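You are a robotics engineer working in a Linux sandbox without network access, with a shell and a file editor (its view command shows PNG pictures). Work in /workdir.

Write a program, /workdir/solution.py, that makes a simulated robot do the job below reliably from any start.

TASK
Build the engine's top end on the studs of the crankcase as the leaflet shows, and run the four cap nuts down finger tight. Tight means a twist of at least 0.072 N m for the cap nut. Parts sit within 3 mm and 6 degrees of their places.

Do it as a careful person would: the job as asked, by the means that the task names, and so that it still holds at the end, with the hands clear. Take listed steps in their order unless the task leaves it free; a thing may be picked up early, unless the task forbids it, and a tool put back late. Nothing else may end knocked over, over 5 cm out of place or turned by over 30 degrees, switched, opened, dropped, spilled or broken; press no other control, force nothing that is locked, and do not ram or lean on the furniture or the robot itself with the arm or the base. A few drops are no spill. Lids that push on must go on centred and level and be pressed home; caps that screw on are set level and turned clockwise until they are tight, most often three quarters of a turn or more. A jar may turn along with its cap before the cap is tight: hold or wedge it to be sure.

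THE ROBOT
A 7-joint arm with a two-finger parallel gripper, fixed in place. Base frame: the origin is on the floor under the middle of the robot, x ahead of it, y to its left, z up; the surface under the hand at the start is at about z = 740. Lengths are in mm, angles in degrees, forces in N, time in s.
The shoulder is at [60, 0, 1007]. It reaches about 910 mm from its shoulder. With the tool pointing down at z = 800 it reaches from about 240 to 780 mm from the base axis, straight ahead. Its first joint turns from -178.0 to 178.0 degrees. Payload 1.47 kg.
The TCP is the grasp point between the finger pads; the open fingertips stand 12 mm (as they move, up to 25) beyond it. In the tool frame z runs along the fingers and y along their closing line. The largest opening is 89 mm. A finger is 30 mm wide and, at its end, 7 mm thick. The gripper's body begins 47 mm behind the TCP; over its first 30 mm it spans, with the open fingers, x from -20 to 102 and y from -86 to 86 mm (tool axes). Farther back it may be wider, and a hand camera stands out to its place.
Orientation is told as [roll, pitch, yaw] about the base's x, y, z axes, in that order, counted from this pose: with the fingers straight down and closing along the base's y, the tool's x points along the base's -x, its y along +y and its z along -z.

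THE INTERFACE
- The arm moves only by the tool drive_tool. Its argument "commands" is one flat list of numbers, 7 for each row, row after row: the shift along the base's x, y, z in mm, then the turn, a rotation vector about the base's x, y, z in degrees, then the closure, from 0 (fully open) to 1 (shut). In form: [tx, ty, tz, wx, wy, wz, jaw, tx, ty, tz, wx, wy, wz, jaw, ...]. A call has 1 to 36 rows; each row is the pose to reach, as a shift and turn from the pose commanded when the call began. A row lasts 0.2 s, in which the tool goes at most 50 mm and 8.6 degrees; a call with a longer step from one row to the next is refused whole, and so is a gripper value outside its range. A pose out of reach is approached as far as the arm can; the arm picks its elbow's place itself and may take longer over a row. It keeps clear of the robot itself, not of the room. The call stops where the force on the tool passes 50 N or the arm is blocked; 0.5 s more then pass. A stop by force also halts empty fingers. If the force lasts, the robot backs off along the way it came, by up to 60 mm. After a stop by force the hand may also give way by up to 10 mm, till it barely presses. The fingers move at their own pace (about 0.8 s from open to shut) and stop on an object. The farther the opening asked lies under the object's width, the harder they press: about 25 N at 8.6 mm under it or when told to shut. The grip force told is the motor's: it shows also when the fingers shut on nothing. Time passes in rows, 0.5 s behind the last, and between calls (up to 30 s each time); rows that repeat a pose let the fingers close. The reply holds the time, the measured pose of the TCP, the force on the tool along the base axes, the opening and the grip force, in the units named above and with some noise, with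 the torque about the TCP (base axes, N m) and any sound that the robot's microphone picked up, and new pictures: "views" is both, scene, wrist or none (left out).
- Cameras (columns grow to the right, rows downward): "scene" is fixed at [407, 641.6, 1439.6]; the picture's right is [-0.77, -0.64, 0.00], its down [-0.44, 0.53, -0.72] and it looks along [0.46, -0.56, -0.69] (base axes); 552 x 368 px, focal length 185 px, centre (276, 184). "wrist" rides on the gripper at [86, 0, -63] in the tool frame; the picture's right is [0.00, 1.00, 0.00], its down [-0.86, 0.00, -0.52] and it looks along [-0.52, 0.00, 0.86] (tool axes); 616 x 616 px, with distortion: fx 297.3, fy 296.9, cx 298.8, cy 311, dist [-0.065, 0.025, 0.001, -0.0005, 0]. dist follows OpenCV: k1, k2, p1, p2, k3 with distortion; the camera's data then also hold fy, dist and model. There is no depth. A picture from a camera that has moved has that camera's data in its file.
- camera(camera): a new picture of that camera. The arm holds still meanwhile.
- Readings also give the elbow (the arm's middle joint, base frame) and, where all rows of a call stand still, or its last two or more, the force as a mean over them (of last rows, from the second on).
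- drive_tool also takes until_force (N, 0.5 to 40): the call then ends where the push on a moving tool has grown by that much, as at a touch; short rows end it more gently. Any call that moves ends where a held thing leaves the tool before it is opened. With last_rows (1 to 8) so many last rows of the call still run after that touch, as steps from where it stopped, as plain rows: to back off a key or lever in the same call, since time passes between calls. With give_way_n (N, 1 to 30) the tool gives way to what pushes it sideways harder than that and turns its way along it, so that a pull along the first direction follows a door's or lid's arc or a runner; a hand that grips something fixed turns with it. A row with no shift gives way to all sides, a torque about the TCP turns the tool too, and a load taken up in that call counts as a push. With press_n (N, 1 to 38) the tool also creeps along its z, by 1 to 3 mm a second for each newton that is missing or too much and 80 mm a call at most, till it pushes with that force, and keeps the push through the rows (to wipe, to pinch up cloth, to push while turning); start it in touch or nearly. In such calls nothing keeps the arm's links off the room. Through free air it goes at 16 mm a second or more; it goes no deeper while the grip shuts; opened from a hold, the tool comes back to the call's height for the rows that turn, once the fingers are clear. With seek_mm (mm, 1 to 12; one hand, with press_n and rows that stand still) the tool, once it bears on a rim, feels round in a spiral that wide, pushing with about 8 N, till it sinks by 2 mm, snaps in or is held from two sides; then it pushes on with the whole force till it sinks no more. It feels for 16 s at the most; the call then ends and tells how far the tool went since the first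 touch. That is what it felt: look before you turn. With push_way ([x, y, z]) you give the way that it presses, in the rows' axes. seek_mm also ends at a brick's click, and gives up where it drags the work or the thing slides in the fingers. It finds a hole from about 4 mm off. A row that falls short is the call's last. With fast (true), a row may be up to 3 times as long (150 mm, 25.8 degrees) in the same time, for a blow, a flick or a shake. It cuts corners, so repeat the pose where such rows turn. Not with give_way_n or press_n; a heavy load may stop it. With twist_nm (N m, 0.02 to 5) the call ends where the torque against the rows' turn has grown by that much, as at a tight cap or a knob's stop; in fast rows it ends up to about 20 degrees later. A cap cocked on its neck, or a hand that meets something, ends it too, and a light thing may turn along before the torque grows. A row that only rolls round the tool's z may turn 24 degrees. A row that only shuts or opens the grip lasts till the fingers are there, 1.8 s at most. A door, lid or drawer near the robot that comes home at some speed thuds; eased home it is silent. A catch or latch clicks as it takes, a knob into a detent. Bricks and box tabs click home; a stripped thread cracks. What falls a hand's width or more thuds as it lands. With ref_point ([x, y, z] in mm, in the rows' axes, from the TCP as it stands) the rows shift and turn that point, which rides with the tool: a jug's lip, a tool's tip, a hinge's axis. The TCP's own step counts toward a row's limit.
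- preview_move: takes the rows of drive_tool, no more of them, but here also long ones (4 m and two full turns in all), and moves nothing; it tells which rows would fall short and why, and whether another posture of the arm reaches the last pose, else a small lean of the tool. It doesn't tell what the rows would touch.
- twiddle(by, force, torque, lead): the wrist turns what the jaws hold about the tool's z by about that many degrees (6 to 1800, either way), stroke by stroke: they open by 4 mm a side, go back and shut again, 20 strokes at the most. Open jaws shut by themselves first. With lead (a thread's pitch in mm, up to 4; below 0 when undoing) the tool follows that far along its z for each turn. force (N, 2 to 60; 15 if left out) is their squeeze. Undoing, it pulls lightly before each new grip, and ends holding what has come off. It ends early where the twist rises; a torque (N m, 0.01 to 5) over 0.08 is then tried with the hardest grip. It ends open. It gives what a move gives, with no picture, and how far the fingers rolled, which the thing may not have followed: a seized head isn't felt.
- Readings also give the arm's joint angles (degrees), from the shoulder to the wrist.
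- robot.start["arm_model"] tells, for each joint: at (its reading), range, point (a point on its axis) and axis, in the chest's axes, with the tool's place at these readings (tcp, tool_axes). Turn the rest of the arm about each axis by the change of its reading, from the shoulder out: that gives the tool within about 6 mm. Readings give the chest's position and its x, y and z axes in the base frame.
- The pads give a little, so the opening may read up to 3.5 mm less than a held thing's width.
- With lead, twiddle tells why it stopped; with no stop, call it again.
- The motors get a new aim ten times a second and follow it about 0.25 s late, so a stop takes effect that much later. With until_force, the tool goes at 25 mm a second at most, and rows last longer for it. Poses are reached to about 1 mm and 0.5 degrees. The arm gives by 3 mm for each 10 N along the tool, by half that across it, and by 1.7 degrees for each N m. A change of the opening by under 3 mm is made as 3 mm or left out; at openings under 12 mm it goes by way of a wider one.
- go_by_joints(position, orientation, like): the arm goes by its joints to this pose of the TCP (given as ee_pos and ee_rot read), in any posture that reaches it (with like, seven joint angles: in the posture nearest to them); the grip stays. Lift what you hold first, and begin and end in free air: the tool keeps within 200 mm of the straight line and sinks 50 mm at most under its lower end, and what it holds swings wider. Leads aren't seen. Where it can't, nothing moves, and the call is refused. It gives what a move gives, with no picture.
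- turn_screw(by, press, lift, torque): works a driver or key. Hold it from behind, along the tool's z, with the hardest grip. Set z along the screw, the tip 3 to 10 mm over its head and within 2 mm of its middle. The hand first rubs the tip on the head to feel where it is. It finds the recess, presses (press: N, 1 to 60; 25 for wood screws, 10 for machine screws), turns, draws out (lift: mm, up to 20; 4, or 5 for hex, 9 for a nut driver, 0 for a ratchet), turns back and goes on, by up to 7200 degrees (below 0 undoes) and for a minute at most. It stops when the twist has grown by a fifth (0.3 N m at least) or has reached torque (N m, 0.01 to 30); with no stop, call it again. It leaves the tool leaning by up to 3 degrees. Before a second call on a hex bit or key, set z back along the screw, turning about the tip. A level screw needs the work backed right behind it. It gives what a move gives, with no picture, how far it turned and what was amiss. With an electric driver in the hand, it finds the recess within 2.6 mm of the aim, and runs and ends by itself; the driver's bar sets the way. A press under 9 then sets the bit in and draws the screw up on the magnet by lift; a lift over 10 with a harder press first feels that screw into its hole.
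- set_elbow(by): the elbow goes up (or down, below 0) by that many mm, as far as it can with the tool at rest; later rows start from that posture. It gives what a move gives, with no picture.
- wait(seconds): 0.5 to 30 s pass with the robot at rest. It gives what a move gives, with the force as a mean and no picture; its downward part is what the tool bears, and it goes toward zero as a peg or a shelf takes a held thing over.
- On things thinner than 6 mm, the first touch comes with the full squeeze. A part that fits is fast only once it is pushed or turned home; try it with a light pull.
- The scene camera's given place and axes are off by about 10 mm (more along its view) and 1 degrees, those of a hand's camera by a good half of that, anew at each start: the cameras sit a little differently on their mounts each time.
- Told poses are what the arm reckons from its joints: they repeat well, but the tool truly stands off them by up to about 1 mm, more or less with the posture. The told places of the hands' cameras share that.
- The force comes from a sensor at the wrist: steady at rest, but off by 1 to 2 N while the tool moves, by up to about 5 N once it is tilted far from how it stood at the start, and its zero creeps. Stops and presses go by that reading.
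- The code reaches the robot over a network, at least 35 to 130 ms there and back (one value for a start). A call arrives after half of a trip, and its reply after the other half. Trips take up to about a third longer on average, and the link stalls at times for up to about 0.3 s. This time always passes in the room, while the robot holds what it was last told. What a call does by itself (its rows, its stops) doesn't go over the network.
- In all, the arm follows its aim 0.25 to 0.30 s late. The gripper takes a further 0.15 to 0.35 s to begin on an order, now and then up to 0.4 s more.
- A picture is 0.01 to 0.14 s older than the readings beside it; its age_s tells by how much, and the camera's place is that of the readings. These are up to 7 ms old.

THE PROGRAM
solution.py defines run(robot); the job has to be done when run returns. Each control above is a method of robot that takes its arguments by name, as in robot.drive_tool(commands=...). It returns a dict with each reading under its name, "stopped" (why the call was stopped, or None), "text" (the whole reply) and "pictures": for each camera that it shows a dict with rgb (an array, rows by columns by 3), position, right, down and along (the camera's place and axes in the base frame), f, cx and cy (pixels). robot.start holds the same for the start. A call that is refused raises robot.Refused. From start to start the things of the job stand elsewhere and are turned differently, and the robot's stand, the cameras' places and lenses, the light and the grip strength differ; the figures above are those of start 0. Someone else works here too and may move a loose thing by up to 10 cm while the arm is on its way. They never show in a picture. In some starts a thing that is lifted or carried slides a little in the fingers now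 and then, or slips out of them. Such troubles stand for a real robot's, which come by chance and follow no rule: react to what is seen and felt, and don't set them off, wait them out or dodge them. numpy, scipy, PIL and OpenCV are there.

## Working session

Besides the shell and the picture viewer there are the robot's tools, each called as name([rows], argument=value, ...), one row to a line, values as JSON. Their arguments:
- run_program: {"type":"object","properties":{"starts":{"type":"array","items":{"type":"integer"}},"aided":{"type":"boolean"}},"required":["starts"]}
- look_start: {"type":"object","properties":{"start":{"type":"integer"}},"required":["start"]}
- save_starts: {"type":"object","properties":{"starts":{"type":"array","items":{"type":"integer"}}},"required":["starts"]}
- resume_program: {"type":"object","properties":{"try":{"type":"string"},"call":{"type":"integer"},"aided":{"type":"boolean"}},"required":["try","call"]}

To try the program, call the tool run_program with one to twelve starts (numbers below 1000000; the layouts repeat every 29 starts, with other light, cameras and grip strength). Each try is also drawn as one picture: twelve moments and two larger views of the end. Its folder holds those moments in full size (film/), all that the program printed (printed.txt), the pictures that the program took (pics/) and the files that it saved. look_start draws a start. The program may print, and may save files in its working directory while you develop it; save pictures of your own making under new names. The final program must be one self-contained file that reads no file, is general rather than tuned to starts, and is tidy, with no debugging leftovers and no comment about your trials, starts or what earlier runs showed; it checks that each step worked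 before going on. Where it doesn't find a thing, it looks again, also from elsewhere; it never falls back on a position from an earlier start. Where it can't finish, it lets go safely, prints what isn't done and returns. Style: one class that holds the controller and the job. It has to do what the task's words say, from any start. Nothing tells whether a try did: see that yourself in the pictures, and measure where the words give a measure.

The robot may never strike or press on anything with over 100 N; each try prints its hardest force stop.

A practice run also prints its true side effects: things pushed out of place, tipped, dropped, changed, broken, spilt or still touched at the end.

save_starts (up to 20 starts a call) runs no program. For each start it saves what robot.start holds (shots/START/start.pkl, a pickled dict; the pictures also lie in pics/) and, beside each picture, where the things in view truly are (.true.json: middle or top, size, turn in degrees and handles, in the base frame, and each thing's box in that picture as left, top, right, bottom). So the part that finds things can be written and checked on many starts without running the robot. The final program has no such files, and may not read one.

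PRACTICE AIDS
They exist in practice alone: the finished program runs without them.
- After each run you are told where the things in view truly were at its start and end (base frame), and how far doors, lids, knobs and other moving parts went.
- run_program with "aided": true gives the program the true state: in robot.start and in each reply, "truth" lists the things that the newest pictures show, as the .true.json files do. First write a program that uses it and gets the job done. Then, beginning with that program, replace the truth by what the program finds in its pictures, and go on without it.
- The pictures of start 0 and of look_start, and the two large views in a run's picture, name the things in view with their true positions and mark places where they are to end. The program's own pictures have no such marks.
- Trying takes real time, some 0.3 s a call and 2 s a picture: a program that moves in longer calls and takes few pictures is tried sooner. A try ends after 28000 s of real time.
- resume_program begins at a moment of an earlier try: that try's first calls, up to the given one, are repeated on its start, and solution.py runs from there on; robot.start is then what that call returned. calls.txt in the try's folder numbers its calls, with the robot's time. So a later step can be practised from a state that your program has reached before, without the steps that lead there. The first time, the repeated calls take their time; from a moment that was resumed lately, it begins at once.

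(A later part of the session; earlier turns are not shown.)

```bash
cd /workdir && ls src dev && wc -l src/*.py && cat src/65_dragging.py && cat dev/x2.py
```

```text
dev:
arm.py
e1.py
log.py
probe.py
restore.py
survey.py
x.py
x2.py

src:
00_head.py
05_parts.py
10_init.py
20_motion.py
30_camera.py
40_edges.py
45_relief.py
50_finding.py
52_toppled.py
55_travel.py
57_looking.py
60_grasps.py
65_dragging.py
70_handling.py
80_job.py
   217 src/00_head.py
   161 src/05_parts.py
    32 src/10_init.py
   137 src/20_motion.py
   126 src/30_camera.py
    90 src/40_edges.py
    98 src/45_relief.py
   297 src/50_finding.py
    45 src/52_toppled.py
   118 src/55_travel.py
   173 src/57_looking.py
   343 src/60_grasps.py
   177 src/65_dragging.py
   180 src/70_handling.py
   175 src/80_job.py
  2369 total

    # ------------------------------------------------------------------ drawing a thing out of a tight place

    def touches(self, chart, thing):
        """Costs and poses of the shut hand with its fingertips on a thing's top; the cheapest first."""
        cloud = carry(thing.pose, bulk(thing.part))
        tops = [np.r_[(cloud.mean(0) if thing.part in CASTINGS else self.middle(thing.part, thing.pose))[:2], cloud[:, 2].max()]]
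        if thing.part in CASTINGS and not tilted(thing, TOPPLED):
            tops = carry(thing.pose, TOUCH_SPOTS[thing.part])
        options = []
        for side, lean, roll in itertools.product(range(0, 360, 15), (0, 10, -10, 20, -20, -30, -45), range(-24, 25, 8)):
            rotation = attitude(side, lean, roll)
            for top, spot in itertools.product(tops, itertools.product((-13, 0, 13), (-5, 0, 5))):
                lowest = rotation[2, :2] @ spot + np.abs(rotation[2, :2]) @ (13, 5) < 0.1
                if lowest or thing.part in (DOWEL, NUT) and np.hypot(lean, roll) < 25:
                    tool = pose(top, rotation) @ pose(-np.r_[spot, tip_reach(0)])
                    if self.leeway(chart, tool, 0, 0) > 1:
                        tight = CRAMPED[self.room(chart, tool, [0])] + sum(gap(tool, old)[0] < 8 for old in self.failed)
                        options.append((np.hypot(lean, roll) / 8 + np.linalg.norm(spot) / 15 + tight, tool))
        return sorted(options, key=first)

    def slides(self, thing):
        """The shifts that are open to a thing; first those that end in the open and within easy reach."""
        relief, middle = self.relief([thing]), self.middle(thing.part, thing.pose)
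        cloud = carry(thing.pose, bulk(thing.part))
        foot, core = cloud[:, 2].min(), middle + 0.6 * (cloud - middle)
        room = cv2.distanceTransform(np.uint8(relief < foot + 18), cv2.DIST_L2, 5)
        step = max(foot + 3.5, self.lookup(relief, core).max())
        options = []
        for way in range(0, 360, 10):
            for length in range(3, 41 if thing.part.profile is not None else 91, 3):
                shift = length * bearing(way)
                under = self.lookup(relief, core + shift)
                if under.max() > step or not self.lookup(self.bench_top, core + 1.3 * shift).all():
                    break
                far = max(np.linalg.norm((middle + shift - self.shoulder)[:2]) - 650, 0)
                cost = far / 3 + length / 10 + 4 * (under.min() < foot - 4) - min(self.lookup(room, core + shift).min(), 40)
                options.append((cost, shift))
        return [shift for _, shift in sorted(options, key=first)]

    def dragging(self, thing):
        """The hand's pose and the shift for a drag; if possible one after which the thing can be taken."""
        def awkwardness(touch):
            cost, tool = touch
            ahead = carry(tool, tip_reach(0) * UP) - self.middle(thing.part, thing.pose)
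            return cost + 8 * abs(tool[:3, 2] @ unit(shift)) + (thing.part not in CASTINGS) * ahead @ unit(shift) / 5

        chart, plans = self.chart([thing]), []
        usable = (touch for touch in self.touches(chart, thing) if self.reachable(chart, touch[1], 0))
        touches = list(itertools.islice(usable, 60))
        for shift in self.slides(thing):
            if any(np.linalg.norm(shift - other) < 0.35 * np.linalg.norm(shift) for _, other in plans):
                continue
            for _, tool in sorted(touches, key=awkwardness):
                if all(self.leeway(chart, shifted(tool, part * shift), 0, 0) > 0 for part in (0.33, 0.67, 1)) \
                        and self.reachable(chart, shifted(tool, shift), 0):
                    plans.append((tool, shift))
                    if self.choose(Record(part=thing.part, pose=shifted(thing.pose, shift), relaid=0), None, [thing]):
                        return plans[-1]
                    break
            if len(plans) > 5:
                break
        if not plans:
            self.doubtful.append(self.middle(thing.part, thing.pose))
            raise Mishap(f"the {thing.part.name} can't be got at")
        return plans[0]

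    def drag(self, thing):
        """Draws a thing along with the shut fingertips pressed lightly on its top."""
        if thing.part.tint or self.on_engine(thing):
            raise Mishap(f"the {thing.part.name} can't be got at")
        tool, shift = self.dragging(thing)
        self.failed.append(tool)
        self.set_width(0)
        self.lower_by_steps(self.approach(shifted(tool, 6 * UP)))
        if self.sink(tool[2, 3] - 6, 1.5, 2) or self.tool[2, 3] > tool[2, 3] + 4:
            raise Mishap(f"the fingertips do not find the top of the {thing.part.name}")
        count, start = int(np.linalg.norm(shift) / 3) + 1, self.tool
        self.rub(np.outer(np.r_[0, 0, 0:count + 1] / count, np.r_[shift, 0, 0, 0]), DRAG_PRESS.get(thing.part, 5))
        thing.pose = shifted(thing.pose, (self.tool[:3, 3] - start[:3, 3]) * (1, 1, 0))
        self.rise()
        self.locate(thing)

    def rub(self, rows, press, way=-UP, **options):
        """Runs through rows with the fingers pressed against something."""
        self.drive(rows, press_n=press, push_way=way.tolist(), **options)
        self.aim = self.tool

    def rolling(self, thing):
        """How to roll a thing that stands in a corner outward along the crankcase's end, or None.

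        The shut fingers start with their narrow side 3 mm off it, slanted to pass under the round end.
        """
        part, foot = thing.part, self.middle(thing.part, thing.pose) - thing.part.height / 2 * UP
        x, y, _ = carry(inverse(self.engine), foot)
        away, outward, radius = np.sign(x) * self.engine[:3, 0], np.sign(y) * self.engine[:3, 1], part.profile[0, 1]
        slack, length = max(x - CASE_BODY[1], CASE_BODY[0] - x) - radius, min(12, 2 * (CASE_BODY[2] + 1 - abs(y)))
        if lying(thing.pose) or slack > 16 or length < 3:
            return None
        chart, under = self.chart([thing]), self.close_chart([thing, self.drums])
        pinch, stroke = -(3 + slack) * away, length * outward
        for height, ahead, roll, end in itertools.product((3.5, 5.5, 7.5, 9), (0, 2), (36, 30, 24, 20, 16), (1, -1)):
            rotation = spin(roll * np.cross(UP, outward)) @ attitude(heading(end * away))
            corner = (-15 * end, 7 * np.sign(rotation[:, 1] @ outward), tip_reach(0))
            tool = pose(foot + (radius + 3) * away + ahead * outward + height * UP - rotation @ corner, rotation)
            stages = [shifted(tool, shift) for shift in (0, pinch, pinch + stroke)]
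            if all(self.case_gap(stage, 0) > 0.7 and self.reachable(under, stage, 0) for stage in stages) \
                    and self.reachable(chart, tool @ pose(-SLANT_IN * UP), 0):
                return tool, pinch, stroke
        return None

    def roll_out(self, thing, tool, pinch, stroke):
        self.set_width(0)
        self.lower_by_steps(self.approach(tool @ pose(-SLANT_IN * UP)))
        if self.close_in(tool) > 2.5:
            raise Mishap(f"something is in the fingers' way to the {thing.part.name}")
        self.glide(shifted(tool, pinch + 2 * unit(pinch)), 1.5, until_force=3)
        self.rub(np.outer(np.r_[0, 0:9] / 8, np.r_[stroke, 0, 0, 0]), 4, unit(pinch))
        self.glide(shifted(self.aim, -3 * unit(pinch)), 2)
        thing.pose = shifted(thing.pose, pinch - 3 * unit(pinch) + stroke / 2)
        self.rise()

    def pressing(self, thing, seat):
        """The best pose of the hand with a corner of each fingertip on the long sides of a flat part on its seat."""
        chart, options = self.chart([thing]), []
        for side, lean, x in itertools.product((0, 180), range(-55, 56, 5), range(-16, 17, 4)):
            tool = self.pinch(carry(seat, (x, 0, 0.5)), seat[:3, :3] @ attitude(side, lean), (15 * np.sign(lean), 0),
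                              PRESSING_WIDTH, PRESSING_WIDTH, 0).tool
            if all(self.leeway(chart, shifted(tool, along * seat[:3, 0]), PRESSING_WIDTH, 0) > 0 for along in (-3, 0, 3)):
                options.append((abs(x) / 8 + abs(lean) / 15 + 2 * sum(gap(tool, old)[0] < 5 for old in self.failed), tool))
        for _, tool in sorted(options, key=first):
            if self.reachable(chart, tool, PRESSING_WIDTH):
                return tool
        raise Mishap(f"the {thing.part.name} can't be got at")

    def rub_in(self, thing, seat):
        """Works a flat part that has stuck down onto its seat, with the fingertips on it going round in small circles."""
        tool, press = self.pressing(thing, seat), 4 if thing.part.tint else 14
        self.failed.append(tool)
        self.set_width(PRESSING_WIDTH)
        above = shifted(tool, (carry(thing.pose, bulk(thing.part))[:, 2].max() - seat[2, 3] + 5) * UP)
        self.lower_by_steps(self.approach(above))
        for radius in (1.2, 1.8, 2.2):
            self.sink(tool[2, 3] - 1.5, 1.5, 3)
            if self.tool[2, 3] < tool[2, 3] + 0.7:
                break
            self.rub(circling(radius + (press - 4) * ARM_GIVE), press, ref_point=((seat[:3, 3] - tool[:3, 3]) * (1, 1, 0)).tolist())
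        self.rise()

    def shake_down(self, thing, seat):
        """Works a casting that has stuck down the studs, held by its top and going round in small circles."""
        chart = self.chart([thing])
        grasps = [grasp for grasp in self.casting_grasps(thing) if grasp.exact and self.fit_in(chart, thing, grasp, False)]
        for grasp in sorted(grasps, key=lambda grasp: grasp.cost):
            if all(self.reachable(chart, shifted(grasp.tool, -drop * UP), grasp.opening) for drop in (0, 6)):
                break
        else:
            self.rub_in(thing, seat)
            return
        self.grip(thing, grasp)
        start = self.aim
        for radius in (1.5, 2.5):
            if self.sink(max(start[2, 3] - 5, start[2, 3] + seat[2, 3] - thing.pose[2, 3]), 1, 6):
                break
            self.drive(circling(radius) - (0, 0, 2, 0, 0, 0), ref_point=((seat[:3, 3] - start[:3, 3]) * (1, 1, 0)).tolist())
            self.aim = shifted(self.aim, -2 * UP)
        self.let_go(seat)

    def coax(self, thing, seat):
        """Brings down a flat part that has stuck on the studs; False if it is better lifted off and put on anew."""
        off = thing.pose[:3, 3] - seat[:3, 3]
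        thing.relaid += 1
        if np.hypot(*off[:2]) > 5 or off[2] > self.entry_height(thing.part, seat) - 5 or thing.relaid % 3 == 0:
            if self.choose(thing, seat):
                return False
        (self.rub_in if thing.part.tint else self.shake_down)(thing, seat)
        return True
def run(robot):
    cv2.setNumThreads(1)
    b=Dev(robot); restore(b,'064_start270',296)
    seat=b.engine@STACK[3][1]
    t=next(t for t in b.things if t.part is BARREL)
    F=t.pose=b.examine(BARREL,seat)
    for k in range(8):
      try:
        chart=b.chart([t]); F=t.pose
        G=[b.pinch(carry(F,(0,wall*33.5,-3)),F[:3,:3]@attitude(side,lean),(10*np.sign(lean),12),37,24,0) for side,wall,lean in itertools.product((0,180),(1,-1),(60,-60,57,63))]
        G=[g for g in G if b.fit_in(chart,t,g,False) and b.reachable(chart,g.tool,g.opening)]
        g=min(G,key=lambda g:g.cost); print('grasp',len(G),g.cost,carry(inverse(seat),g.tool[:3,3]),angle_between(g.tool[:3,2],-UP))
        b.grip(t,g); print('w',b.width,b.force)
        z=b.aim[2,3]
        b.glide(shifted(b.aim,(seat[2,3]+22-F[2,3])*UP),2,until_force=22); print('up',b.tool[2,3]-z,b.force,b.width)
        b.let_go(seat)
        t.pose=b.examine(BARREL,seat)
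      except Exception: print(traceback.format_exc()); break
```

```bash
cd /workdir && cat src/60_grasps.py
```

```text
    # ------------------------------------------------------------------ ways to take a thing

    @staticmethod
    def pinch(point, rotation, on_pad, opening, hold, cost, squeeze=0.0, roll=0.0, skew=0.0):
        """A grasp that puts a spot of the pads, given as (x, distance from the tips), at a point.

        A part that is taken with the hand rolled or skewed comes square to the pads as they shut.
        The hand may stay higher by `spare`, and the pads will still cover the point.
        """
        x, depth = on_pad
        askew = spin(skew * UP) @ rotation @ spin((roll, 0, 0))
        down = -askew[2]
        spare = min((depth - 1) / down[2], (13 - x * np.sign(down[0])) / (abs(down[0]) + 1e-6))
        spot = pose((-x, 0, depth + hold / 2 * abs(down[1]) - tip_reach(hold)))
        return Record(tool=pose(point, askew) @ spot, square=pose(point, rotation) @ spot, spare=max(spare, 0.0),
                      opening=opening, hold=hold, widths=(hold, min(hold + 9, FULL_OPEN)), squeeze=squeeze, cost=cost,
                      exact=not (roll or skew))

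    def grasps(self, thing):
        """All the ways to take a thing, with what speaks against each as its cost."""
        if thing.part.tint:
            return self.gasket_grasps(thing)
        if tilted(thing, TOPPLED):
            return self.underside_grasps(thing) if tilted(thing, 130) else self.face_grasps(thing)
        if thing.part in CASTINGS:
            return itertools.chain(self.casting_grasps(thing), self.boss_grasps(thing) if thing.part is COVER else ())
        if thing.part is CAMSHAFT:
            return self.camshaft_grasps(thing)
        if lying(thing.pose):
            return self.lying_grasps(thing)
        if abs(thing.pose[2, 2]) < 0.9:
            return ()
        return itertools.chain(self.standing_grasps(thing), self.corner_grasps(thing) if self.tucked(thing) else ())

    def tucked(self, thing):
        """Whether a small thing is in one of the corners under the crankcase's round ends."""
        return thing.part in (DOWEL, NUT) and bool(self.drum_gap(carry(thing.pose, bulk(thing.part))) < 28)

    def gasket_grasps(self, thing):
        """Grasps across the whole gasket, or across a strip of its rim; the pads' lower corners hold it."""
        frame, (end, flank) = thing.pose, STRIPS[thing.part]
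        strips = ((0, 38.3, end, 10, 3), (90, 37.1, flank, 10, 14), (270, 37.1, flank, 10, 14), (180, 63.1, 7.4, 6, 18))
        for side, lean, depth in itertools.product((0, 180), (0, 20, 35, 39, -20, -35, -45, -52), (4.5, 2.5)):
            on_pad, cost = (15 * np.sign(lean), 0), abs(lean) / 30 + 6 * (4.5 - depth)
            usual = round(bearing(side)[0] * 27 * np.sign(lean)) or -5
            for x in sorted({usual, -27, -13, 0, 13, 27}):
                yield self.pinch(carry(frame, (x, 0, -depth)), frame[:3, :3] @ attitude(side, lean), on_pad, 84, 74,
                                 cost + 10 * (x != usual), 71)
            for way, rim, strip, play, extra in strips if lean else ():
                yield self.pinch(carry(frame, (rim - strip / 2) * bearing(way) - (depth + 0.5) * UP),
                                 frame[:3, :3] @ attitude(side + way + 90, lean), on_pad, strip + play, strip,
                                 cost + extra, strip - 4)

    def casting_grasps(self, thing):
        """Grasps of the cover's body, or of a side wall of the barrel or the head."""
        part, frame = thing.part, thing.pose
        x, y, opening, hold = {BARREL: (0, 33, 37, 26), HEAD: (-6, 32.3, 38, 27), COVER: (-2, 0, 58, 44)}[part]
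        fitted = bool(self.on_engine(thing))
        leans = (0, 10, -10, 20, -20) + (30, -30, 38, -40) * (part is COVER or fitted) + (46, -48, 55, 60, -60) * fitted
        for side, wall, lean, roll in itertools.product((0, 180), (1, -1), leans, (0, 8, 15) + (22,) * (part is COVER)):
            depth = 17 - 15 * np.sin(np.radians(abs(lean))) - hold / 2 * np.sin(np.radians(roll))
            key = np.clip(depth / 2, 3, 7)
            if y or roll or wall > 0:
                yield self.pinch(carry(frame, (x, wall * y, -key)), frame[:3, :3] @ attitude(side, lean),
                                 (lean / 6, max(depth - key, 2) + abs(lean) / 10), opening, hold,
                                 side / 360 + abs(lean) / 7 + roll / 2.5, roll=roll * wall * (1 if side else -1))

    def boss_grasps(self, thing):
        """Grasps of one of the cover's bosses, from outside."""
        for (x, y), way, lean, roll in itertools.product(STUDS, (1, -1), (0, 15, 28), (0, 10, -10)):
            corner = carry(thing.pose, (x, 23.5 * np.sign(y), 30 * np.sin(np.radians(lean)) - 21 if lean else -15))
            yield self.pinch(corner, thing.pose[:3, :3] @ attitude(90 * way * np.sign(y), way * lean), (-15 * way, 0),
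                             27, 16, 7 + x / 28 + lean / 7 + abs(roll) / 2.5, roll=roll)

    def face_grasps(self, thing):
        """Grasps of a casting that lies on a side or an end, by its top and bottom faces."""
        part, axis = thing.part, thing.pose[:3, 2]
        for side, lean in itertools.product((0, 180), (0, 15, -15, 30, -30, -45)):
            along = unit(np.cross(axis, UP))
            rotation = np.c_[along, axis, np.cross(along, axis)] @ attitude(side, lean)
            back = -rotation[:, 2] @ thing.pose[:3, :3]
            reach = 22 if part is BARREL else np.max(RIM_BAND @ back) - 13
            yield self.pinch(carry(thing.pose, reach * back - part.height / 2 * UP), rotation, (0, 10),
                             min(part.height + 20, FULL_OPEN), part.height, abs(lean) / 10)

    def underside_grasps(self, thing):
        """Grasps of a casting that lies on its top: by the barrel's spigot, or by the wall of the chain tunnel."""
        for (point, way, opening, hold), side in itertools.product(UNDERSIDES[thing.part], (0, 180)):
            yield self.pinch(carry(thing.pose, point), thing.pose[:3, :3] @ TOOL_DOWN @ attitude(way + side), (0, 5),
                             opening, hold, 0)

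    def camshaft_grasps(self, thing):
        """Grasps end to end, by the lobes, or by the inner bearing."""
        axis = thing.pose[:3, 2]
        level = spin((0, 0, heading(axis))) @ spin((0, angle_between(axis, UP) - 90, 0))
        for side, lean in itertools.product((0, 180), (0, 15, -15, 30, -30, -45)):
            for x, roll in itertools.product((0, 8, -8), (0, 6, -6)):
                yield self.pinch(carry(thing.pose, (0, 0, -1)), level @ attitude(side + 90, lean), (x, 3), FULL_OPEN, 80,
                                 abs(lean) / 10 + abs(x) / 6 + abs(roll) / 3, roll=roll)
            for (along, hold, cost), roll in itertools.product(((9, 21, 4), (-9, 26, 6)), range(-30, 31, 10)):
                for opening in (hold + 10, hold + 6):
                    yield self.pinch(carry(thing.pose, (0, 0, along)), level @ attitude(side, lean, roll), (0, 6), opening,
                                     hold, cost + side / 360 + abs(lean) / 10 + abs(roll) / 7 + (hold + 10 - opening) / 3)

    def standing_grasps(self, thing):
        """Grasps of a dowel or nut that stands on either end."""
        part, upright = thing.part, thing.pose[2, 2] > 0
        foot = carry(thing.pose, (0, 0, 0 if upright else part.height))
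        key, reach, hold = (11.5, 8, 10) if part is DOWEL else (7.5, 4, 13) if upright else (14, 5, 15.5)
        for side, lean, x, roll, play in itertools.product(range(0, 360, 15), (0, 12, -12, 24, -24, 30, -30, 36, -40, -50, -60),
                                                           (0, 6, -6, 11, -11), (0, 12, -12, 24, -24), (13, 7)):
            if x * lean > -150 and (play < 10 or not roll):
                yield self.pinch(foot + key * UP, attitude(side, lean), (x, reach * np.cos(np.radians(lean))),
                                 hold + play + abs(roll) / 6, hold,
                                 abs(lean) / 20 + abs(x) / 15 + abs(roll) / 5 + (13 - play) / 4, roll=roll)

    def corner_grasps(self, thing):
        """Grasps of a standing dowel or nut with no more than a corner of the pads past its axis."""
        part, upright = thing.part, thing.pose[2, 2] > 0
        foot = carry(thing.pose, (0, 0, 0 if upright else part.height))
        key, hold = (11.5, 10) if part is DOWEL else (6.5, 13) if upright else (12, 15.5)
        corner = heading(self.engine[:3, :2] @ np.sign(carry(inverse(self.engine), foot)[:2]))
        for side, end, lean, roll, past, play in itertools.product(corner + np.arange(-44, 45, 4), (1, -1), range(0, 25, 4),
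                                                                   range(-10, 11, 5), (3, 5), (6, 4)):
            grasp = self.pinch(foot + key * UP - past * bearing(side), attitude(side + 90 - 90 * end, end * lean),
                               (-15 * end, 0), hold + play + round(abs(roll) / 10), hold,
                               14 - 1.5 * past - play / 2 + abs(roll) / 4, roll=roll)
            grasp.spare, grasp.exact = 2.5, False
            yield grasp

    def lying_grasps(self, thing):
        """Grasps of a dowel or nut on its side: across its axis, or end to end."""
        part, radius = thing.part, thing.part.profile[0, 1]
        middle, axis = self.middle(part, thing.pose), heading(thing.pose[:3, 2])
        cloud = carry(thing.pose, bulk(part))
        for turn, skew in itertools.product((0, 180, 90, 270), (0, 15, -15, 30, -30, 45, -45)):
            hold = part.height if turn % 180 else 2 * radius
            point = middle if turn % 180 or part is DOWEL else carry(thing.pose, (0, 0, 2))
            closing = bearing(axis + turn + skew + 90)
            spread = (cloud - point) @ closing
            point = point + closing * (spread.min() + spread.max()) / 2
            for lean, x, roll, play in itertools.product((0, 15, -15, 25, -25, 35, -35, -45, -55), (0, 6, -6, 11, -11),
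                                                         (0, 10, -10), (12, 6)):
                if x * lean > -150 and (play < 10 or not roll):
                    yield self.pinch(point, attitude(axis + turn, lean), (x, min(4.0, radius - 1.5)), np.ptp(spread) + play,
                                     hold, abs(lean) / 40 + abs(x) / 15 + abs(roll) / 4 + abs(skew) / 10 + (12 - play) / 4
                                     + turn % 180 / 90, roll=roll, skew=skew)

    def snatches(self, thing):
        """Grasps through the middle of a dowel or nut from any side, however it rests; it may turn as the pads shut."""
        middle = self.middle(thing.part, thing.pose)
        cloud, hold = carry(thing.pose, bulk(thing.part)) - middle, 12 if thing.part is DOWEL else 14
        for side, lean, roll in itertools.product(range(0, 360, 5), (0, 12, -12, 24, -24, 35, -35, -45, -55),
                                                  (0, 12, -12, 24, -24)):
            rotation = attitude(side, lean, roll)
            spread = cloud @ rotation[:, 1]
            point = middle + rotation[:, 1] * (spread.min() + spread.max()) / 2
            for x, play in itertools.product(range(-12, 13, 2), (10, 4)):
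                if x * lean > -150 and (play < 10 or not roll):
                    grasp = self.pinch(point, rotation, (x, 4), round(np.ptp(spread) + play), hold,
                                       abs(lean) / 30 + abs(x) / 10 + abs(roll) / 5 + (np.ptp(spread) - play) / 3)
                    grasp.exact = False
                    yield grasp

    # ------------------------------------------------------------------ choosing a grasp

    def play(self, chart, tool, widths, level):
        """The hand's leeway while its fingers go from one opening to another."""
        return min(self.leeway(chart, tool, width, level) for width in widths)

    def room(self, chart, tool, widths):
        """The highest level of margins that the hand keeps at a pose that is free."""
        return next((level - 1 for level in (1, 2, 3) if self.play(chart, tool, widths, level) < 0), 3)

    def reachable(self, chart, tool, width, load=None):
        """Whether the arm can come straight down to a pose, and get there from above the studs."""
        joints = self.posture(tool)
        if joints is None or self.barred(tool) or self.leeway(chart, tool, width, 0, joints) < 0:
            return False
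        way = self.ascent(tool, joints, CRUISE)
        return len(way) > 1 and not way[1].drawn and way[-1].tool[2, 3] >= self.bench + CRUISE and all(
            self.leeway(chart, step.tool, width, 1, step.joints, load) >= 0 for step in way if step.drawn)

    def fit_in(self, chart, thing, grasp, tucked):
        """Raises a grasp clear of what is under it, and adds to its cost; False if there is no room for it.

        The hand comes to a thing from above, or along its fingers if the thing is tilted or under an overhang.
        """
        widths = grasp.opening, grasp.hold
        lift = max(0.0, 0.5 - self.play(chart, grasp.tool, widths, 0))
        if lift > grasp.spare + 0.5:
            return False
        grasp.tool = shifted(grasp.tool, lift * UP)
        slanting = tucked or tilted(thing, ASKEW)
        grasp.start = grasp.tool @ pose(-SLANT_IN * UP) if slanting else shifted(grasp.tool, 25 * UP)
        grasp.grip = inverse(shifted(grasp.square, lift * UP)) @ thing.pose
        if thing.part is DOWEL and grasp.grip[2, 2] > 0:
            grasp.grip = grasp.grip @ pose(DOWEL.height * UP, TOOL_DOWN)
        room = self.room(chart, grasp.tool, widths)
        for fineness in (1, 3) if tucked else ():
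            clearance = min(self.case_gap(grasp.tool, width, fineness) for width in widths)
            if clearance < 0.4:
                return False
            grasp.cost += 2 * max(2 - clearance, 0)
        grasp.cost += 3 * lift / (grasp.spare + 1) + CRAMPED[room]
        grasp.cost += 4 * sum(np.all(np.less(gap(grasp.tool, tool), (12, 25))) for tool in self.failed)
        return True

    def choose(self, thing, seat, without=()):
        """The best grasp, or None. Its plan leads onto the seat or, if that is better, to a free place on the bench."""
        best = self.best_of(self.grasps(thing), thing, seat, without)
        if best is None and thing.part in (DOWEL, NUT):
            return self.best_of(self.snatches(thing), thing, seat, without)
        return best

    def best_of(self, grasps, thing, seat, without):
        part, chart, sites = thing.part, self.chart([thing, *without]), self.sites(thing)
        tucked = self.tucked(thing)
        under = self.close_chart([thing, self.drums, *without]) if tucked else chart
        queue = sorted((grasp.cost, rank, grasp, False) for rank, grasp in enumerate(grasps))
        plans, best, tried, floor = {}, None, 0, DETOUR * (1 + thing.relaid) * (seat is None)
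        while queue and not (best and (queue[0][0] + floor >= best.cost or tried > 25)):
            _, rank, grasp, fitted = heapq.heappop(queue)
            if not fitted:
                if self.fit_in(under, thing, grasp, tucked):
                    heapq.heappush(queue, (grasp.cost, rank, grasp, True))
                continue
            if (joints := self.posture(grasp.tool)) is None:
                continue
            direct = grasp.exact or part not in (DOWEL, NUT)
            key = (direct, *np.round(grasp.grip[:3, 2:] * (30, 0.7)).flat) if part in (DOWEL, NUT) else rank
            if key not in plans:
                plans[key] = self.plan(chart, thing, seat if direct else None, sites, grasp.grip, grasp.widths)
                tried += best is not None
            if plan := plans[key]:
                grasp.cost, grasp.seats = grasp.cost + self.strain(joints) + plan.cost, plan.seats
                stages = [(under, grasp.tool)] + [(chart, grasp.start)] * tucked
                if (not best or grasp.cost < best.cost) and all(
                        self.reachable(*stage, grasp.opening, carry(grasp.grip, bulk(part))) for stage in stages):
                    best = grasp
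        return best

    def plan(self, chart, thing, seat, sites, grip, widths):
        """What is best done with a thing in this grip, or None; each setting down makes the next one dearer."""
        seating = None if seat is None else self.seating(chart, thing.part, seat, grip, widths)
        detour = DETOUR * (1 + thing.relaid)
        if seating and seating.cost < detour:
            return seating
        parking = self.parking(chart, thing.part, sites, grip, widths)
        if parking:
            parking.cost += detour
        return min(filter(None, (seating, parking)), key=lambda plan: plan.cost, default=None)

    def seating(self, chart, part, seat, grip, widths):
        """The best way to bring a held part down onto its seat: the part's pose there, and how far it must fall."""
        entry, least, best = self.entry_height(part, seat), DOWEL_FALL * (part is DOWEL), None
        if part is NUT and (angle_between(grip[:3, 2], -UP) > 4 or np.hypot(*grip[:2, 3]) > 2.5):
            return None
        if self.by_its_faces(part, grip):
            return None
        for turn in range(0, 360, 15) if part in (DOWEL, NUT) else (0,):
            target = seat @ flat(0, 0, 0, turn)
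            above = shifted(target, entry * UP) @ inverse(grip)
            falls = [max(least, entry - self.play(chart, above, widths, level)) for level in (0, 1)]
            cost = (falls[0] - least) / (4 if part.tint else 12) + min(falls[1] - falls[0], 20) / 30
            if falls[0] > entry - 6 or best and cost >= best.cost:
                continue
            low = shifted(target, falls[0] * UP) @ inverse(grip)
            joints = self.posture(shifted(above, HOVER * UP))
            if joints is not None and (lower := self.posture(low, joints)) is not None:
                cost += abs(joints[6]) / 200 + self.strain(joints) / 2
                if (not best or cost < best.cost) and self.leeway(chart, low, widths[1], 0, lower) > -0.1:
                    best = Record(seats=True, target=target, fall=falls[0], entry=entry, cost=cost)
        return best

    def entry_height(self, part, seat):
        """How far over its seat a part is when it meets the studs' tips."""
        return self.engine[2, 3] + STUD_TIP - carry(seat, bulk(part))[:, 2].min()

    def sites(self, thing):
        """A few free, level places to set a thing down; for a gasket, the free places on the rack."""
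        part, relief = thing.part, self.relief([thing])
        if part.tint:
            places = [rack.pose @ flat(0, y, part.height, yaw) @ pose((12.4, 0, 0))
                      for rack in self.things if rack.part is RACK for y in (-112, 0, 112) for yaw in (0, 180)]
            return [place for place in places if gap(place, thing.pose)[0] > 50
                    and self.lookup(relief, carry(place, bulk(part))).max() < place[2, 3] - part.height + 0.3]
        grid = self.lattice(self.area, *AREA, 4)
        heights = cv2.dilate(relief, disc(2))[::4, ::4] - self.bench
        radius = (np.hypot(*np.ptp(bulk(part), axis=0)[:2]) / 2 if part in CASTINGS else part.height) / 4
        level = heights - cv2.erode(heights, disc(0.6 * radius + 4)) < 1
        free = cv2.dilate(heights, disc(radius + (0 if part in CASTINGS else 5))) < heights + 1
        edge = cv2.distanceTransform(self.bench_top[::4, ::4], cv2.DIST_L2, 5) * 4
        inside = (edge > 4 * radius + 24) & np.all(np.abs(self.cells(grid) - AREA) < SEARCHED - 4 * radius - 20, -1)
        reach = np.linalg.norm((grid - self.shoulder)[..., :2], axis=-1)
        room = cv2.distanceTransform(np.uint8(heights < 30), cv2.DIST_L2, 5) * 4
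        merit = 8 + (np.minimum(room, 130) + np.minimum(edge, 110) - np.maximum(np.abs(reach - 480) - 80, 0)) / 40
        merit += np.minimum(cv2.distanceTransform(np.uint8(level & free), cv2.DIST_L2, 5), 5) / 5
        merit -= np.linalg.norm(grid - thing.pose[:3, 3], axis=-1) / 400
        merit *= level & free & inside & (heights < 14) & (np.abs(reach - 490) < 190)
        return [pose(grid[top] + heights[top] * UP) for top in peaks(merit, 15, 1)[:4]]

    @staticmethod
    def by_its_faces(part, grip):
        """Whether a part is a casting that is held on its side or upside down."""
        return part in CASTINGS and angle_between(grip[:3, 2], -UP) > 75

    def poises(self, part, grip):
        """Costs and turns of the hand for setting a part down; a toppled casting is left to tip over toward upright."""
        axis = TOOL_DOWN @ grip[:3, 2]
        if self.by_its_faces(part, grip):
            turns = [spin((roll, 0, 0)) for roll in (-80, -66, -58, 58, 66, 80)]
            return [(abs(max(angle_between(turn @ axis, UP), 25) - 25) / 5, turn) for turn in turns
                    if angle_between(turn @ axis, UP) < angle_between(axis, UP) - 50]
        hinge = unit(np.cross(axis, UP) + (0, 1e-6, 0))
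        return [(cost, spin(hinge * (angle_between(axis, UP) - tilt))) for tilt, cost in RESTS.get(part, {0: 0}).items()]

    def parking(self, chart, part, sites, grip, widths):
        """The best way to set a held part down: the tool's pose, and the part's pose once it has come to rest."""
        shape, options = np.vstack(HULLS.get(part, [bulk(part)])), []
        for rank, site in enumerate(sites):
            if part.tint:
                options.append((np.linalg.norm(site[:3, 3] - self.shoulder) / 200 - 2, site @ inverse(grip)))
                continue
            for (cost, turn), side in itertools.product(self.poises(part, grip), range(0, 360, 45)):
                tool = pose(rotation=spin(side * UP) @ turn @ TOOL_DOWN)
                cloud = carry(tool @ grip, shape)
                foot = np.r_[(cloud.min(0) + cloud.max(0))[:2] / 2, cloud[:, 2].min()]
                options.append((cost + rank / 3, shifted(tool, site[:3, 3] - foot)))
        ranked = []
        for cost, tool in options:
            drop = max(0.3, -self.play(chart, tool, widths, 1))
            if drop < (20 if part in (DOWEL, NUT) else 5):
                cost += drop / 8 + 3 * sum(gap(tool, old)[0] < 30 for old in self.failed)
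                ranked.append((cost, shifted(tool, drop * UP), drop))
        for cost, tool, drop in sorted(ranked, key=first):
            if self.by_its_faces(part, grip) and not self.at_ease(tool @ pose(-WITHDRAWAL * UP)):
                continue
            if self.reachable(chart, tool, widths[1], carry(grip, bulk(part))) \
                    and (part.tint or not self.strain(self.solve(tool))):
                return Record(seats=False, tool=tool, rest=shifted(tool @ grip, -drop * UP), cost=cost)
        return None
```

```bash
cd /workdir && cat src/70_handling.py
```

```text
    # ------------------------------------------------------------------ handling

    def grip(self, thing, grasp):
        name = thing.part.name
        self.set_width(grasp.opening)
        path = self.approach(grasp.start)
        self.failed.append(grasp.tool)
        self.lower_by_steps(path)
        if not self.on_engine(thing):
            self.confirm(thing)
        if self.close_in(grasp.tool) > 2.5:
            raise Mishap(f"something is in the fingers' way to the {name}")
        self.set_width(grasp.squeeze)
        least = max(grasp.hold - 5, 0.7 * grasp.hold, grasp.squeeze + 1.2)
        if not least < self.width < grasp.hold + 7:
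            self.set_width(grasp.opening)
            if thing not in self.built:
                self.things.remove(thing)
                self.strayed = thing.part
            raise Mishap(f"the fingers did not get the {name}")
        self.things.remove(thing)
        self.held = Record(thing=thing, grip=grasp.grip, least=least, widths=grasp.widths)

    def take(self, thing, grasp):
        self.grip(thing, grasp)
        if not (self.glide(grasp.start, 5, until_force=20) and self.rise()):
            self.let_go(self.tool @ grasp.grip)
            raise Mishap(f"the {thing.part.name} does not come free")
        self.failed.pop()

    def let_go(self, frame):
        """Opens the fingers and leaves the thing, which is taken to be at that pose."""
        held, self.held = self.held, None
        self.set_width(held.widths[1])
        held.thing.pose = frame
        self.things.append(held.thing)
        if self.by_its_faces(held.thing.part, held.grip):
            self.fallen.add(held.thing.part)
            self.glide(self.aim @ pose(-WITHDRAWAL * UP), 5, until_force=20)
        self.rise()

    def inspect(self):
        """Measures how the held thing sits in the fingers; of a slim one, too little shows."""
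        held, part = self.held, self.held.thing.part
        if part.profile is not None and self.width < 40:
            return
        view, fits = self.snap(), []
        as_taken = self.fit_part([view], part, self.tool @ held.grip, (0.4, 0.3, 0.4, 0.4, 0.7, 0.4), (2, 2), self.tool)[1]
        for start in [np.zeros(3)] + [6 * bearing(angle)[[0, 2, 1]] for angle in range(0, 360, 60)]:
            frame, share = self.fit_part([view], part, self.tool @ shifted(held.grip, start), (3, 1, 3, 3, 5, 4),
                                         (10, 6, 4, 2, 2), self.tool)
            fits.append((share - 0.06 * start.any(), inverse(self.tool) @ frame))
        share, grip = max(fits, key=first)
        if share > 0.45 and (part in CASTINGS or as_taken < 0.33 and gap(grip, held.grip)[0] > 2.5):
            held.grip = grip

    def put_down(self):
        """Sets the held thing down at a free place or, if there is none, where it was taken from."""
        held, thing = self.held, self.held.thing
        plan = self.parking(self.chart(), thing.part, self.sites(thing), held.grip, held.widths)
        if plan is None and self.on_engine(thing):
            raise Mishap(f"there is no place to set the {thing.part.name} down")
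        tool, rest = (plan.tool, plan.rest) if plan else (thing.pose @ inverse(held.grip), thing.pose)
        self.failed.append(tool)
        self.lower_by_steps(self.approach(tool)[:-1])
        if self.close_in(tool) > 12:
            raise Mishap(f"the place for the {thing.part.name} is not free")
        self.failed.pop()
        thing.relaid += 1
        self.let_go(rest)

    def draw_in(self):
        """Brings a heavy load in from the bench's front edge while it is still low."""
        (x, y, _), skyline = carry(inverse(self.area), self.aim[:3, 3]), self.skyline()
        for inward, along in itertools.product((1, 0.6), (0, 0.25)) if y < -60 else ():
            goal = shifted(self.aim, self.area[:3, :3] @ (-along * x, -inward * y, 10))
            if self.at_ease(goal) and self.clears(skyline, goal, self.solve(goal)):
                self.travel(goal)
                return

    def put_on(self, seat):
        """Brings the held part down the studs; False if it sits in the fingers so that this can't be done."""
        held = self.held
        part, chart, taken = held.thing.part, self.chart(), held.grip
        if plan := self.seating(chart, part, seat, taken, held.widths):
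            if part in CASTINGS:
                self.draw_in()
            self.travel(shifted(plan.target @ inverse(taken), (plan.entry + HOVER) * UP))
            self.inspect()
            as_taken = np.all(np.less(gap(taken, held.grip), 3))
            plan = self.seating(chart, part, seat, held.grip, held.widths) or as_taken and plan
        if not plan:
            return False
        goal = plan.target @ inverse(held.grip)
        self.travel(shifted(goal, (plan.entry + HOVER) * UP))
        self.settle(shifted(goal, (plan.entry + 8) * UP), 10)
        if part is NUT:
            self.start_nut(shifted(goal, plan.entry * UP))
            self.run_down(goal[2, 3])
        else:
            self.lower(goal[2, 3] + max(plan.fall + 10, plan.entry - 20), goal[2, 3] + plan.fall)
        self.let_go(seat)
        return True

    def sink(self, height, pace, force=5):
        """Takes the tool straight down to a height; False if it meets something first."""
        way = height - self.aim[2, 3]
        return way > -0.2 or self.glide(shifted(self.aim, way * UP), pace, until_force=force)

    def lower(self, entered, height):
        """Takes the held part onto the studs and down them; a rigid one that bears on their tips feels its way in."""
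        for _ in range(3):
            if self.sink(entered, 2) or self.held.thing.part.tint:
                break
            self.feel()
        if self.tool[2, 3] > entered + 2:
            raise Mishap(f"the {self.held.thing.part.name} does not go onto the studs")
        if any(self.sink(height + 10, 5) for _ in range(3)):
            self.sink(height, 1.5)

    def feel(self):
        self.pause(3, press_n=9, seek_mm=3, push_way=[0, 0, -1])
        self.aim = self.tool
        self.check_hold()

    def start_nut(self, entry):
        """Sets the held nut on its stud's tip."""
        self.glide(shifted(entry, -3.5 * UP), 1, until_force=4)
        if self.tool[2, 3] > entry[2, 3] - 1.2:
            self.feel()
        off = self.tool[:3, 3] - entry[:3, 3]
        if off[2] > -1.2 or np.hypot(*off[:2]) > 2.5:
            raise Mishap("the cap nut does not find its stud")

    def turn_nut(self, by):
        """Turns the nut between the fingers; returns why that stopped, if it did."""
        axis, wrist = self.aim, self.joints[6]
        stopped = self.call("twiddle", by=by, force=15, torque=NUT_TWIST * (1 if by > 0 else 2),
                            lead=np.sign(by).item())["stopped"]
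        self.aim, self.jaw = self.tool, 1 - self.width / FULL_OPEN if self.width > 17 else 1.0
        if not stopped:
            self.glide(self.aim @ flat(0, 0, 0, (wrist - self.joints[6]) / 2), 15)
            self.settle(shifted(axis, (self.tool[2, 3] - axis[2, 3]) * UP), 15)
        return stopped

    def run_down(self, height):
        """Turns the nut until it is tight, with the tool at about that height.

        A nut that binds high up is undone, and one that doesn't take is lifted off.
        """
        start = self.tool[2, 3]
        for _ in range(7):
            stopped = self.turn_nut(720)
            if self.tool[2, 3] < height - 4 or stopped and self.tool[2, 3] > height + 3.5:
                break
            if stopped and self.tight(stopped):
                return
        self.turn_nut(-min(1800, 360 * (start - self.tool[2, 3] + 1)))
        self.set_width(0)
        self.check_hold()
        raise Mishap("the cap nut does not run down")

    def tighten(self, nut, seat):
        """Turns a nut that is on its stud until it is tight."""
        chart = self.chart([nut])
        grasps = [grasp for grasp in self.standing_grasps(nut) if grasp.cost == 0
                  and self.fit_in(chart, nut, grasp, False) and self.reachable(chart, grasp.tool, grasp.opening)]
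        if not grasps:
            raise Mishap("a cap nut can't be got at")
        grasp = min(grasps, key=lambda grasp: grasp.cost + abs(self.solve(grasp.tool)[6]) / 200)
        self.grip(nut, grasp)
        self.failed.pop()
        self.run_down(grasp.tool[2, 3] + seat[2, 3] - nut.pose[2, 3])
        self.let_go(seat)

    @staticmethod
    def tight(stopped):
        twist = re.search(r"([\d.]+) N m", stopped)
        return "torque asked for" in stopped or bool(twist) and float(twist[1]) > 0.8 * NUT_TWIST
```

```bash
cd /workdir && cat src/80_job.py
```

```text
    # ------------------------------------------------------------------ the job

    def loose(self):
        return [thing for thing in self.things if thing not in self.built and thing.part not in FIXTURES]

    def select(self, part, seat):
        """The thing of a kind that is easiest to bring to a seat; first of all one that is on the engine."""
        things = [thing for thing in self.loose() if thing.part is part]
        if not things:
            raise Mishap(f"no {part.name} is in sight")

        def trouble(thing):
            grasp = self.choose(thing, seat)
            return not self.on_engine(thing), grasp.cost - 3 * thing.relaid if grasp else np.inf

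        return min(things, key=trouble) if len(things) > 1 else things[0]

    def riders(self, thing):
        """The loose things that lie on a gasket."""
        def rides(other):
            cloud = carry(inverse(thing.pose) @ other.pose, bulk(other.part))
            over = (np.abs(cloud[:, 0] + 12.4) < 53) & (np.abs(cloud[:, 1]) < 39)
            return other.part.profile is not None and over.any() and cloud[:, 2].mean() > -1

        return [other for other in self.loose() if thing.part.tint and rides(other)]

    def hindrance(self, thing, seat, spared):
        """The loose thing that keeps the hand from another, if there is one."""
        near = sorted((other for other in self.loose() if other not in spared and gap(thing.pose, other.pose)[0] < 200),
                      key=lambda other: gap(thing.pose, other.pose)[0])
        if near and self.choose(thing, seat, near):
            return next(other for count, other in enumerate(near, 1) if self.choose(thing, seat, near[:count]))
        return None

    def move(self, thing, seat=None, spared=()):
        """One move toward bringing a thing onto a seat or, with none, to a free place. True if it was put on the seat."""
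        if not self.stays_put(thing):
            self.locate(thing)
        riders, spared = self.riders(thing), (thing, *spared)
        grasp = None if riders else self.choose(thing, seat)
        if self.tucked(thing) and not (grasp and grasp.cost < AWKWARD) and (plan := self.rolling(thing)):
            self.roll_out(thing, *plan)
        elif grasp:
            self.take(thing, grasp)
            if grasp.seats and self.put_on(seat):
                return True
            self.put_down()
        elif other := riders[0] if riders else self.hindrance(thing, seat, spared):
            self.move(other, None, spared)
        else:
            self.drag(thing)
        return False

    def shut_in(self, thing):
        """Whether the stack will make a thing hard to get at by the time that it is needed."""
        if self.tucked(thing):
            return True
        turn = max(index for index, (part, _) in enumerate(STACK) if part is thing.part)
        stack = [Record(part=part, pose=self.engine @ seat) for part, seat in STACK[:turn] if part in CASTINGS]
        if not stack or thing.relaid or gap(thing.pose, self.engine)[0] > 400:
            return False
        present, costs = self.things, []
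        for standing in ([], stack):
            self.things = [other for other in present if other.part in FIXTURES] + standing
            grasp = self.choose(thing, None if thing.part.profile is not None else self.engine @ STACK[turn][1])
            costs.append(grasp.cost if grasp else np.inf)
        self.things = present
        return costs[1] >= costs[0] + 3

    def tidy(self):
        """Moves a thing that would be shut in; True if there is none."""
        thing = next(filter(self.shut_in, self.loose()), None)
        if thing:
            self.move(thing)
        return thing is None

    def missing(self, part):
        return sum(kind is part for kind, _ in STACK) - sum(thing.part is part for thing in self.things)

    def advance(self, part, seat):
        """Moves one thing: a part onto its seat, or what must be moved first. True once the part sits."""
        if self.strayed is part and self.missing(part) and (frame := self.examine(part, seat)) is not None:
            self.things.append(Record(part=part, pose=frame, relaid=0))
        self.strayed = None
        thing = self.select(part, seat)
        if part is NUT and np.linalg.norm(thing.pose[:2, 3] - seat[:2, 3]) < 3 and self.on_engine(thing):
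            self.tighten(thing, seat)
        elif not self.sits(thing, seat):
            stuck = part.profile is None and self.on_engine(thing)
            if not (stuck and self.coax(thing, seat) or self.move(thing, seat)):
                return False
        frame = self.examine(part, seat)
        if frame is None:
            self.things.remove(thing)
            self.strayed = part
            raise Mishap(f"the {part.name} is not seen on its seat")
        thing.pose = frame
        if not self.sits(thing, seat):
            print(f"the {part.name} has stuck over its seat; trying again")
            return False
        thing.pose = seat
        self.built.append(thing)
        return True

    def free_hand(self):
        if self.held and not self.glide(shifted(self.aim, 12 * UP), 3, until_force=20):
            self.let_go(self.tool @ self.held.grip)
        self.rise()
        if self.held:
            self.put_down()

    def recover(self):
        """Gets the hand free and empty, and looks everything over again."""
        self.free_hand()
        views = self.scan()
        self.take_stock(views)
        if any(self.missing(part) for part, _ in STACK):
            self.take_stock(views + self.scan_engine())

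    def persist(self, step, remedy, tries):
        """Repeats a step until it returns True, with the remedy after each mishap."""
        upset = None
        for _ in range(tries):
            try:
                if upset:
                    remedy()
                upset = None
                if step():
                    return
            except SETBACKS as mishap:
                upset = mishap
                print(f"{mishap}; trying again")
        raise Mishap(str(upset or "the part does not come to sit"))

    def install(self, part, seat):
        self.unreached.clear()
        self.persist(lambda: self.advance(part, seat), self.recover, 14)

    def recheck_nuts(self):
        """Goes over the nuts once more, as each may have been eased by those that came after it."""
        for nut in self.built[-4:]:
            seat = nut.pose
            self.persist(lambda: self.tighten(nut, seat) or True, self.free_hand, 3)

    def work(self):
        try:
            self.persist(self.survey, lambda: None, 3)
            try:
                self.persist(self.tidy, self.recover, 14)
            except Mishap:
                self.recover()
            for part, seat in STACK:
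                self.install(part, self.engine @ seat)
            self.recheck_nuts()
            print("The top end is built and its four cap nuts are tight.")
        except Exception as trouble:
            left = ", ".join(part.name for part, _ in STACK[len(self.built):])
            print(f"Stopped: {trouble}. " + (f"Not fitted: {left}." if left else "The cap nuts are not all checked."))
            if self.engine is not None:
                self.withdraw()

    def withdraw(self):
        """Leaves the hand empty and clear; a thing that has no better place is set down right under it."""
        with contextlib.suppress(*SETBACKS):
            self.free_hand()
        with contextlib.suppress(*SETBACKS):
            if self.held:
                self.sink(self.bench + 20, 5)
                self.let_go(self.tool @ self.held.grip)


def run(robot):
    cv2.setNumThreads(1)
    TopEndBuilder(robot).work()
```

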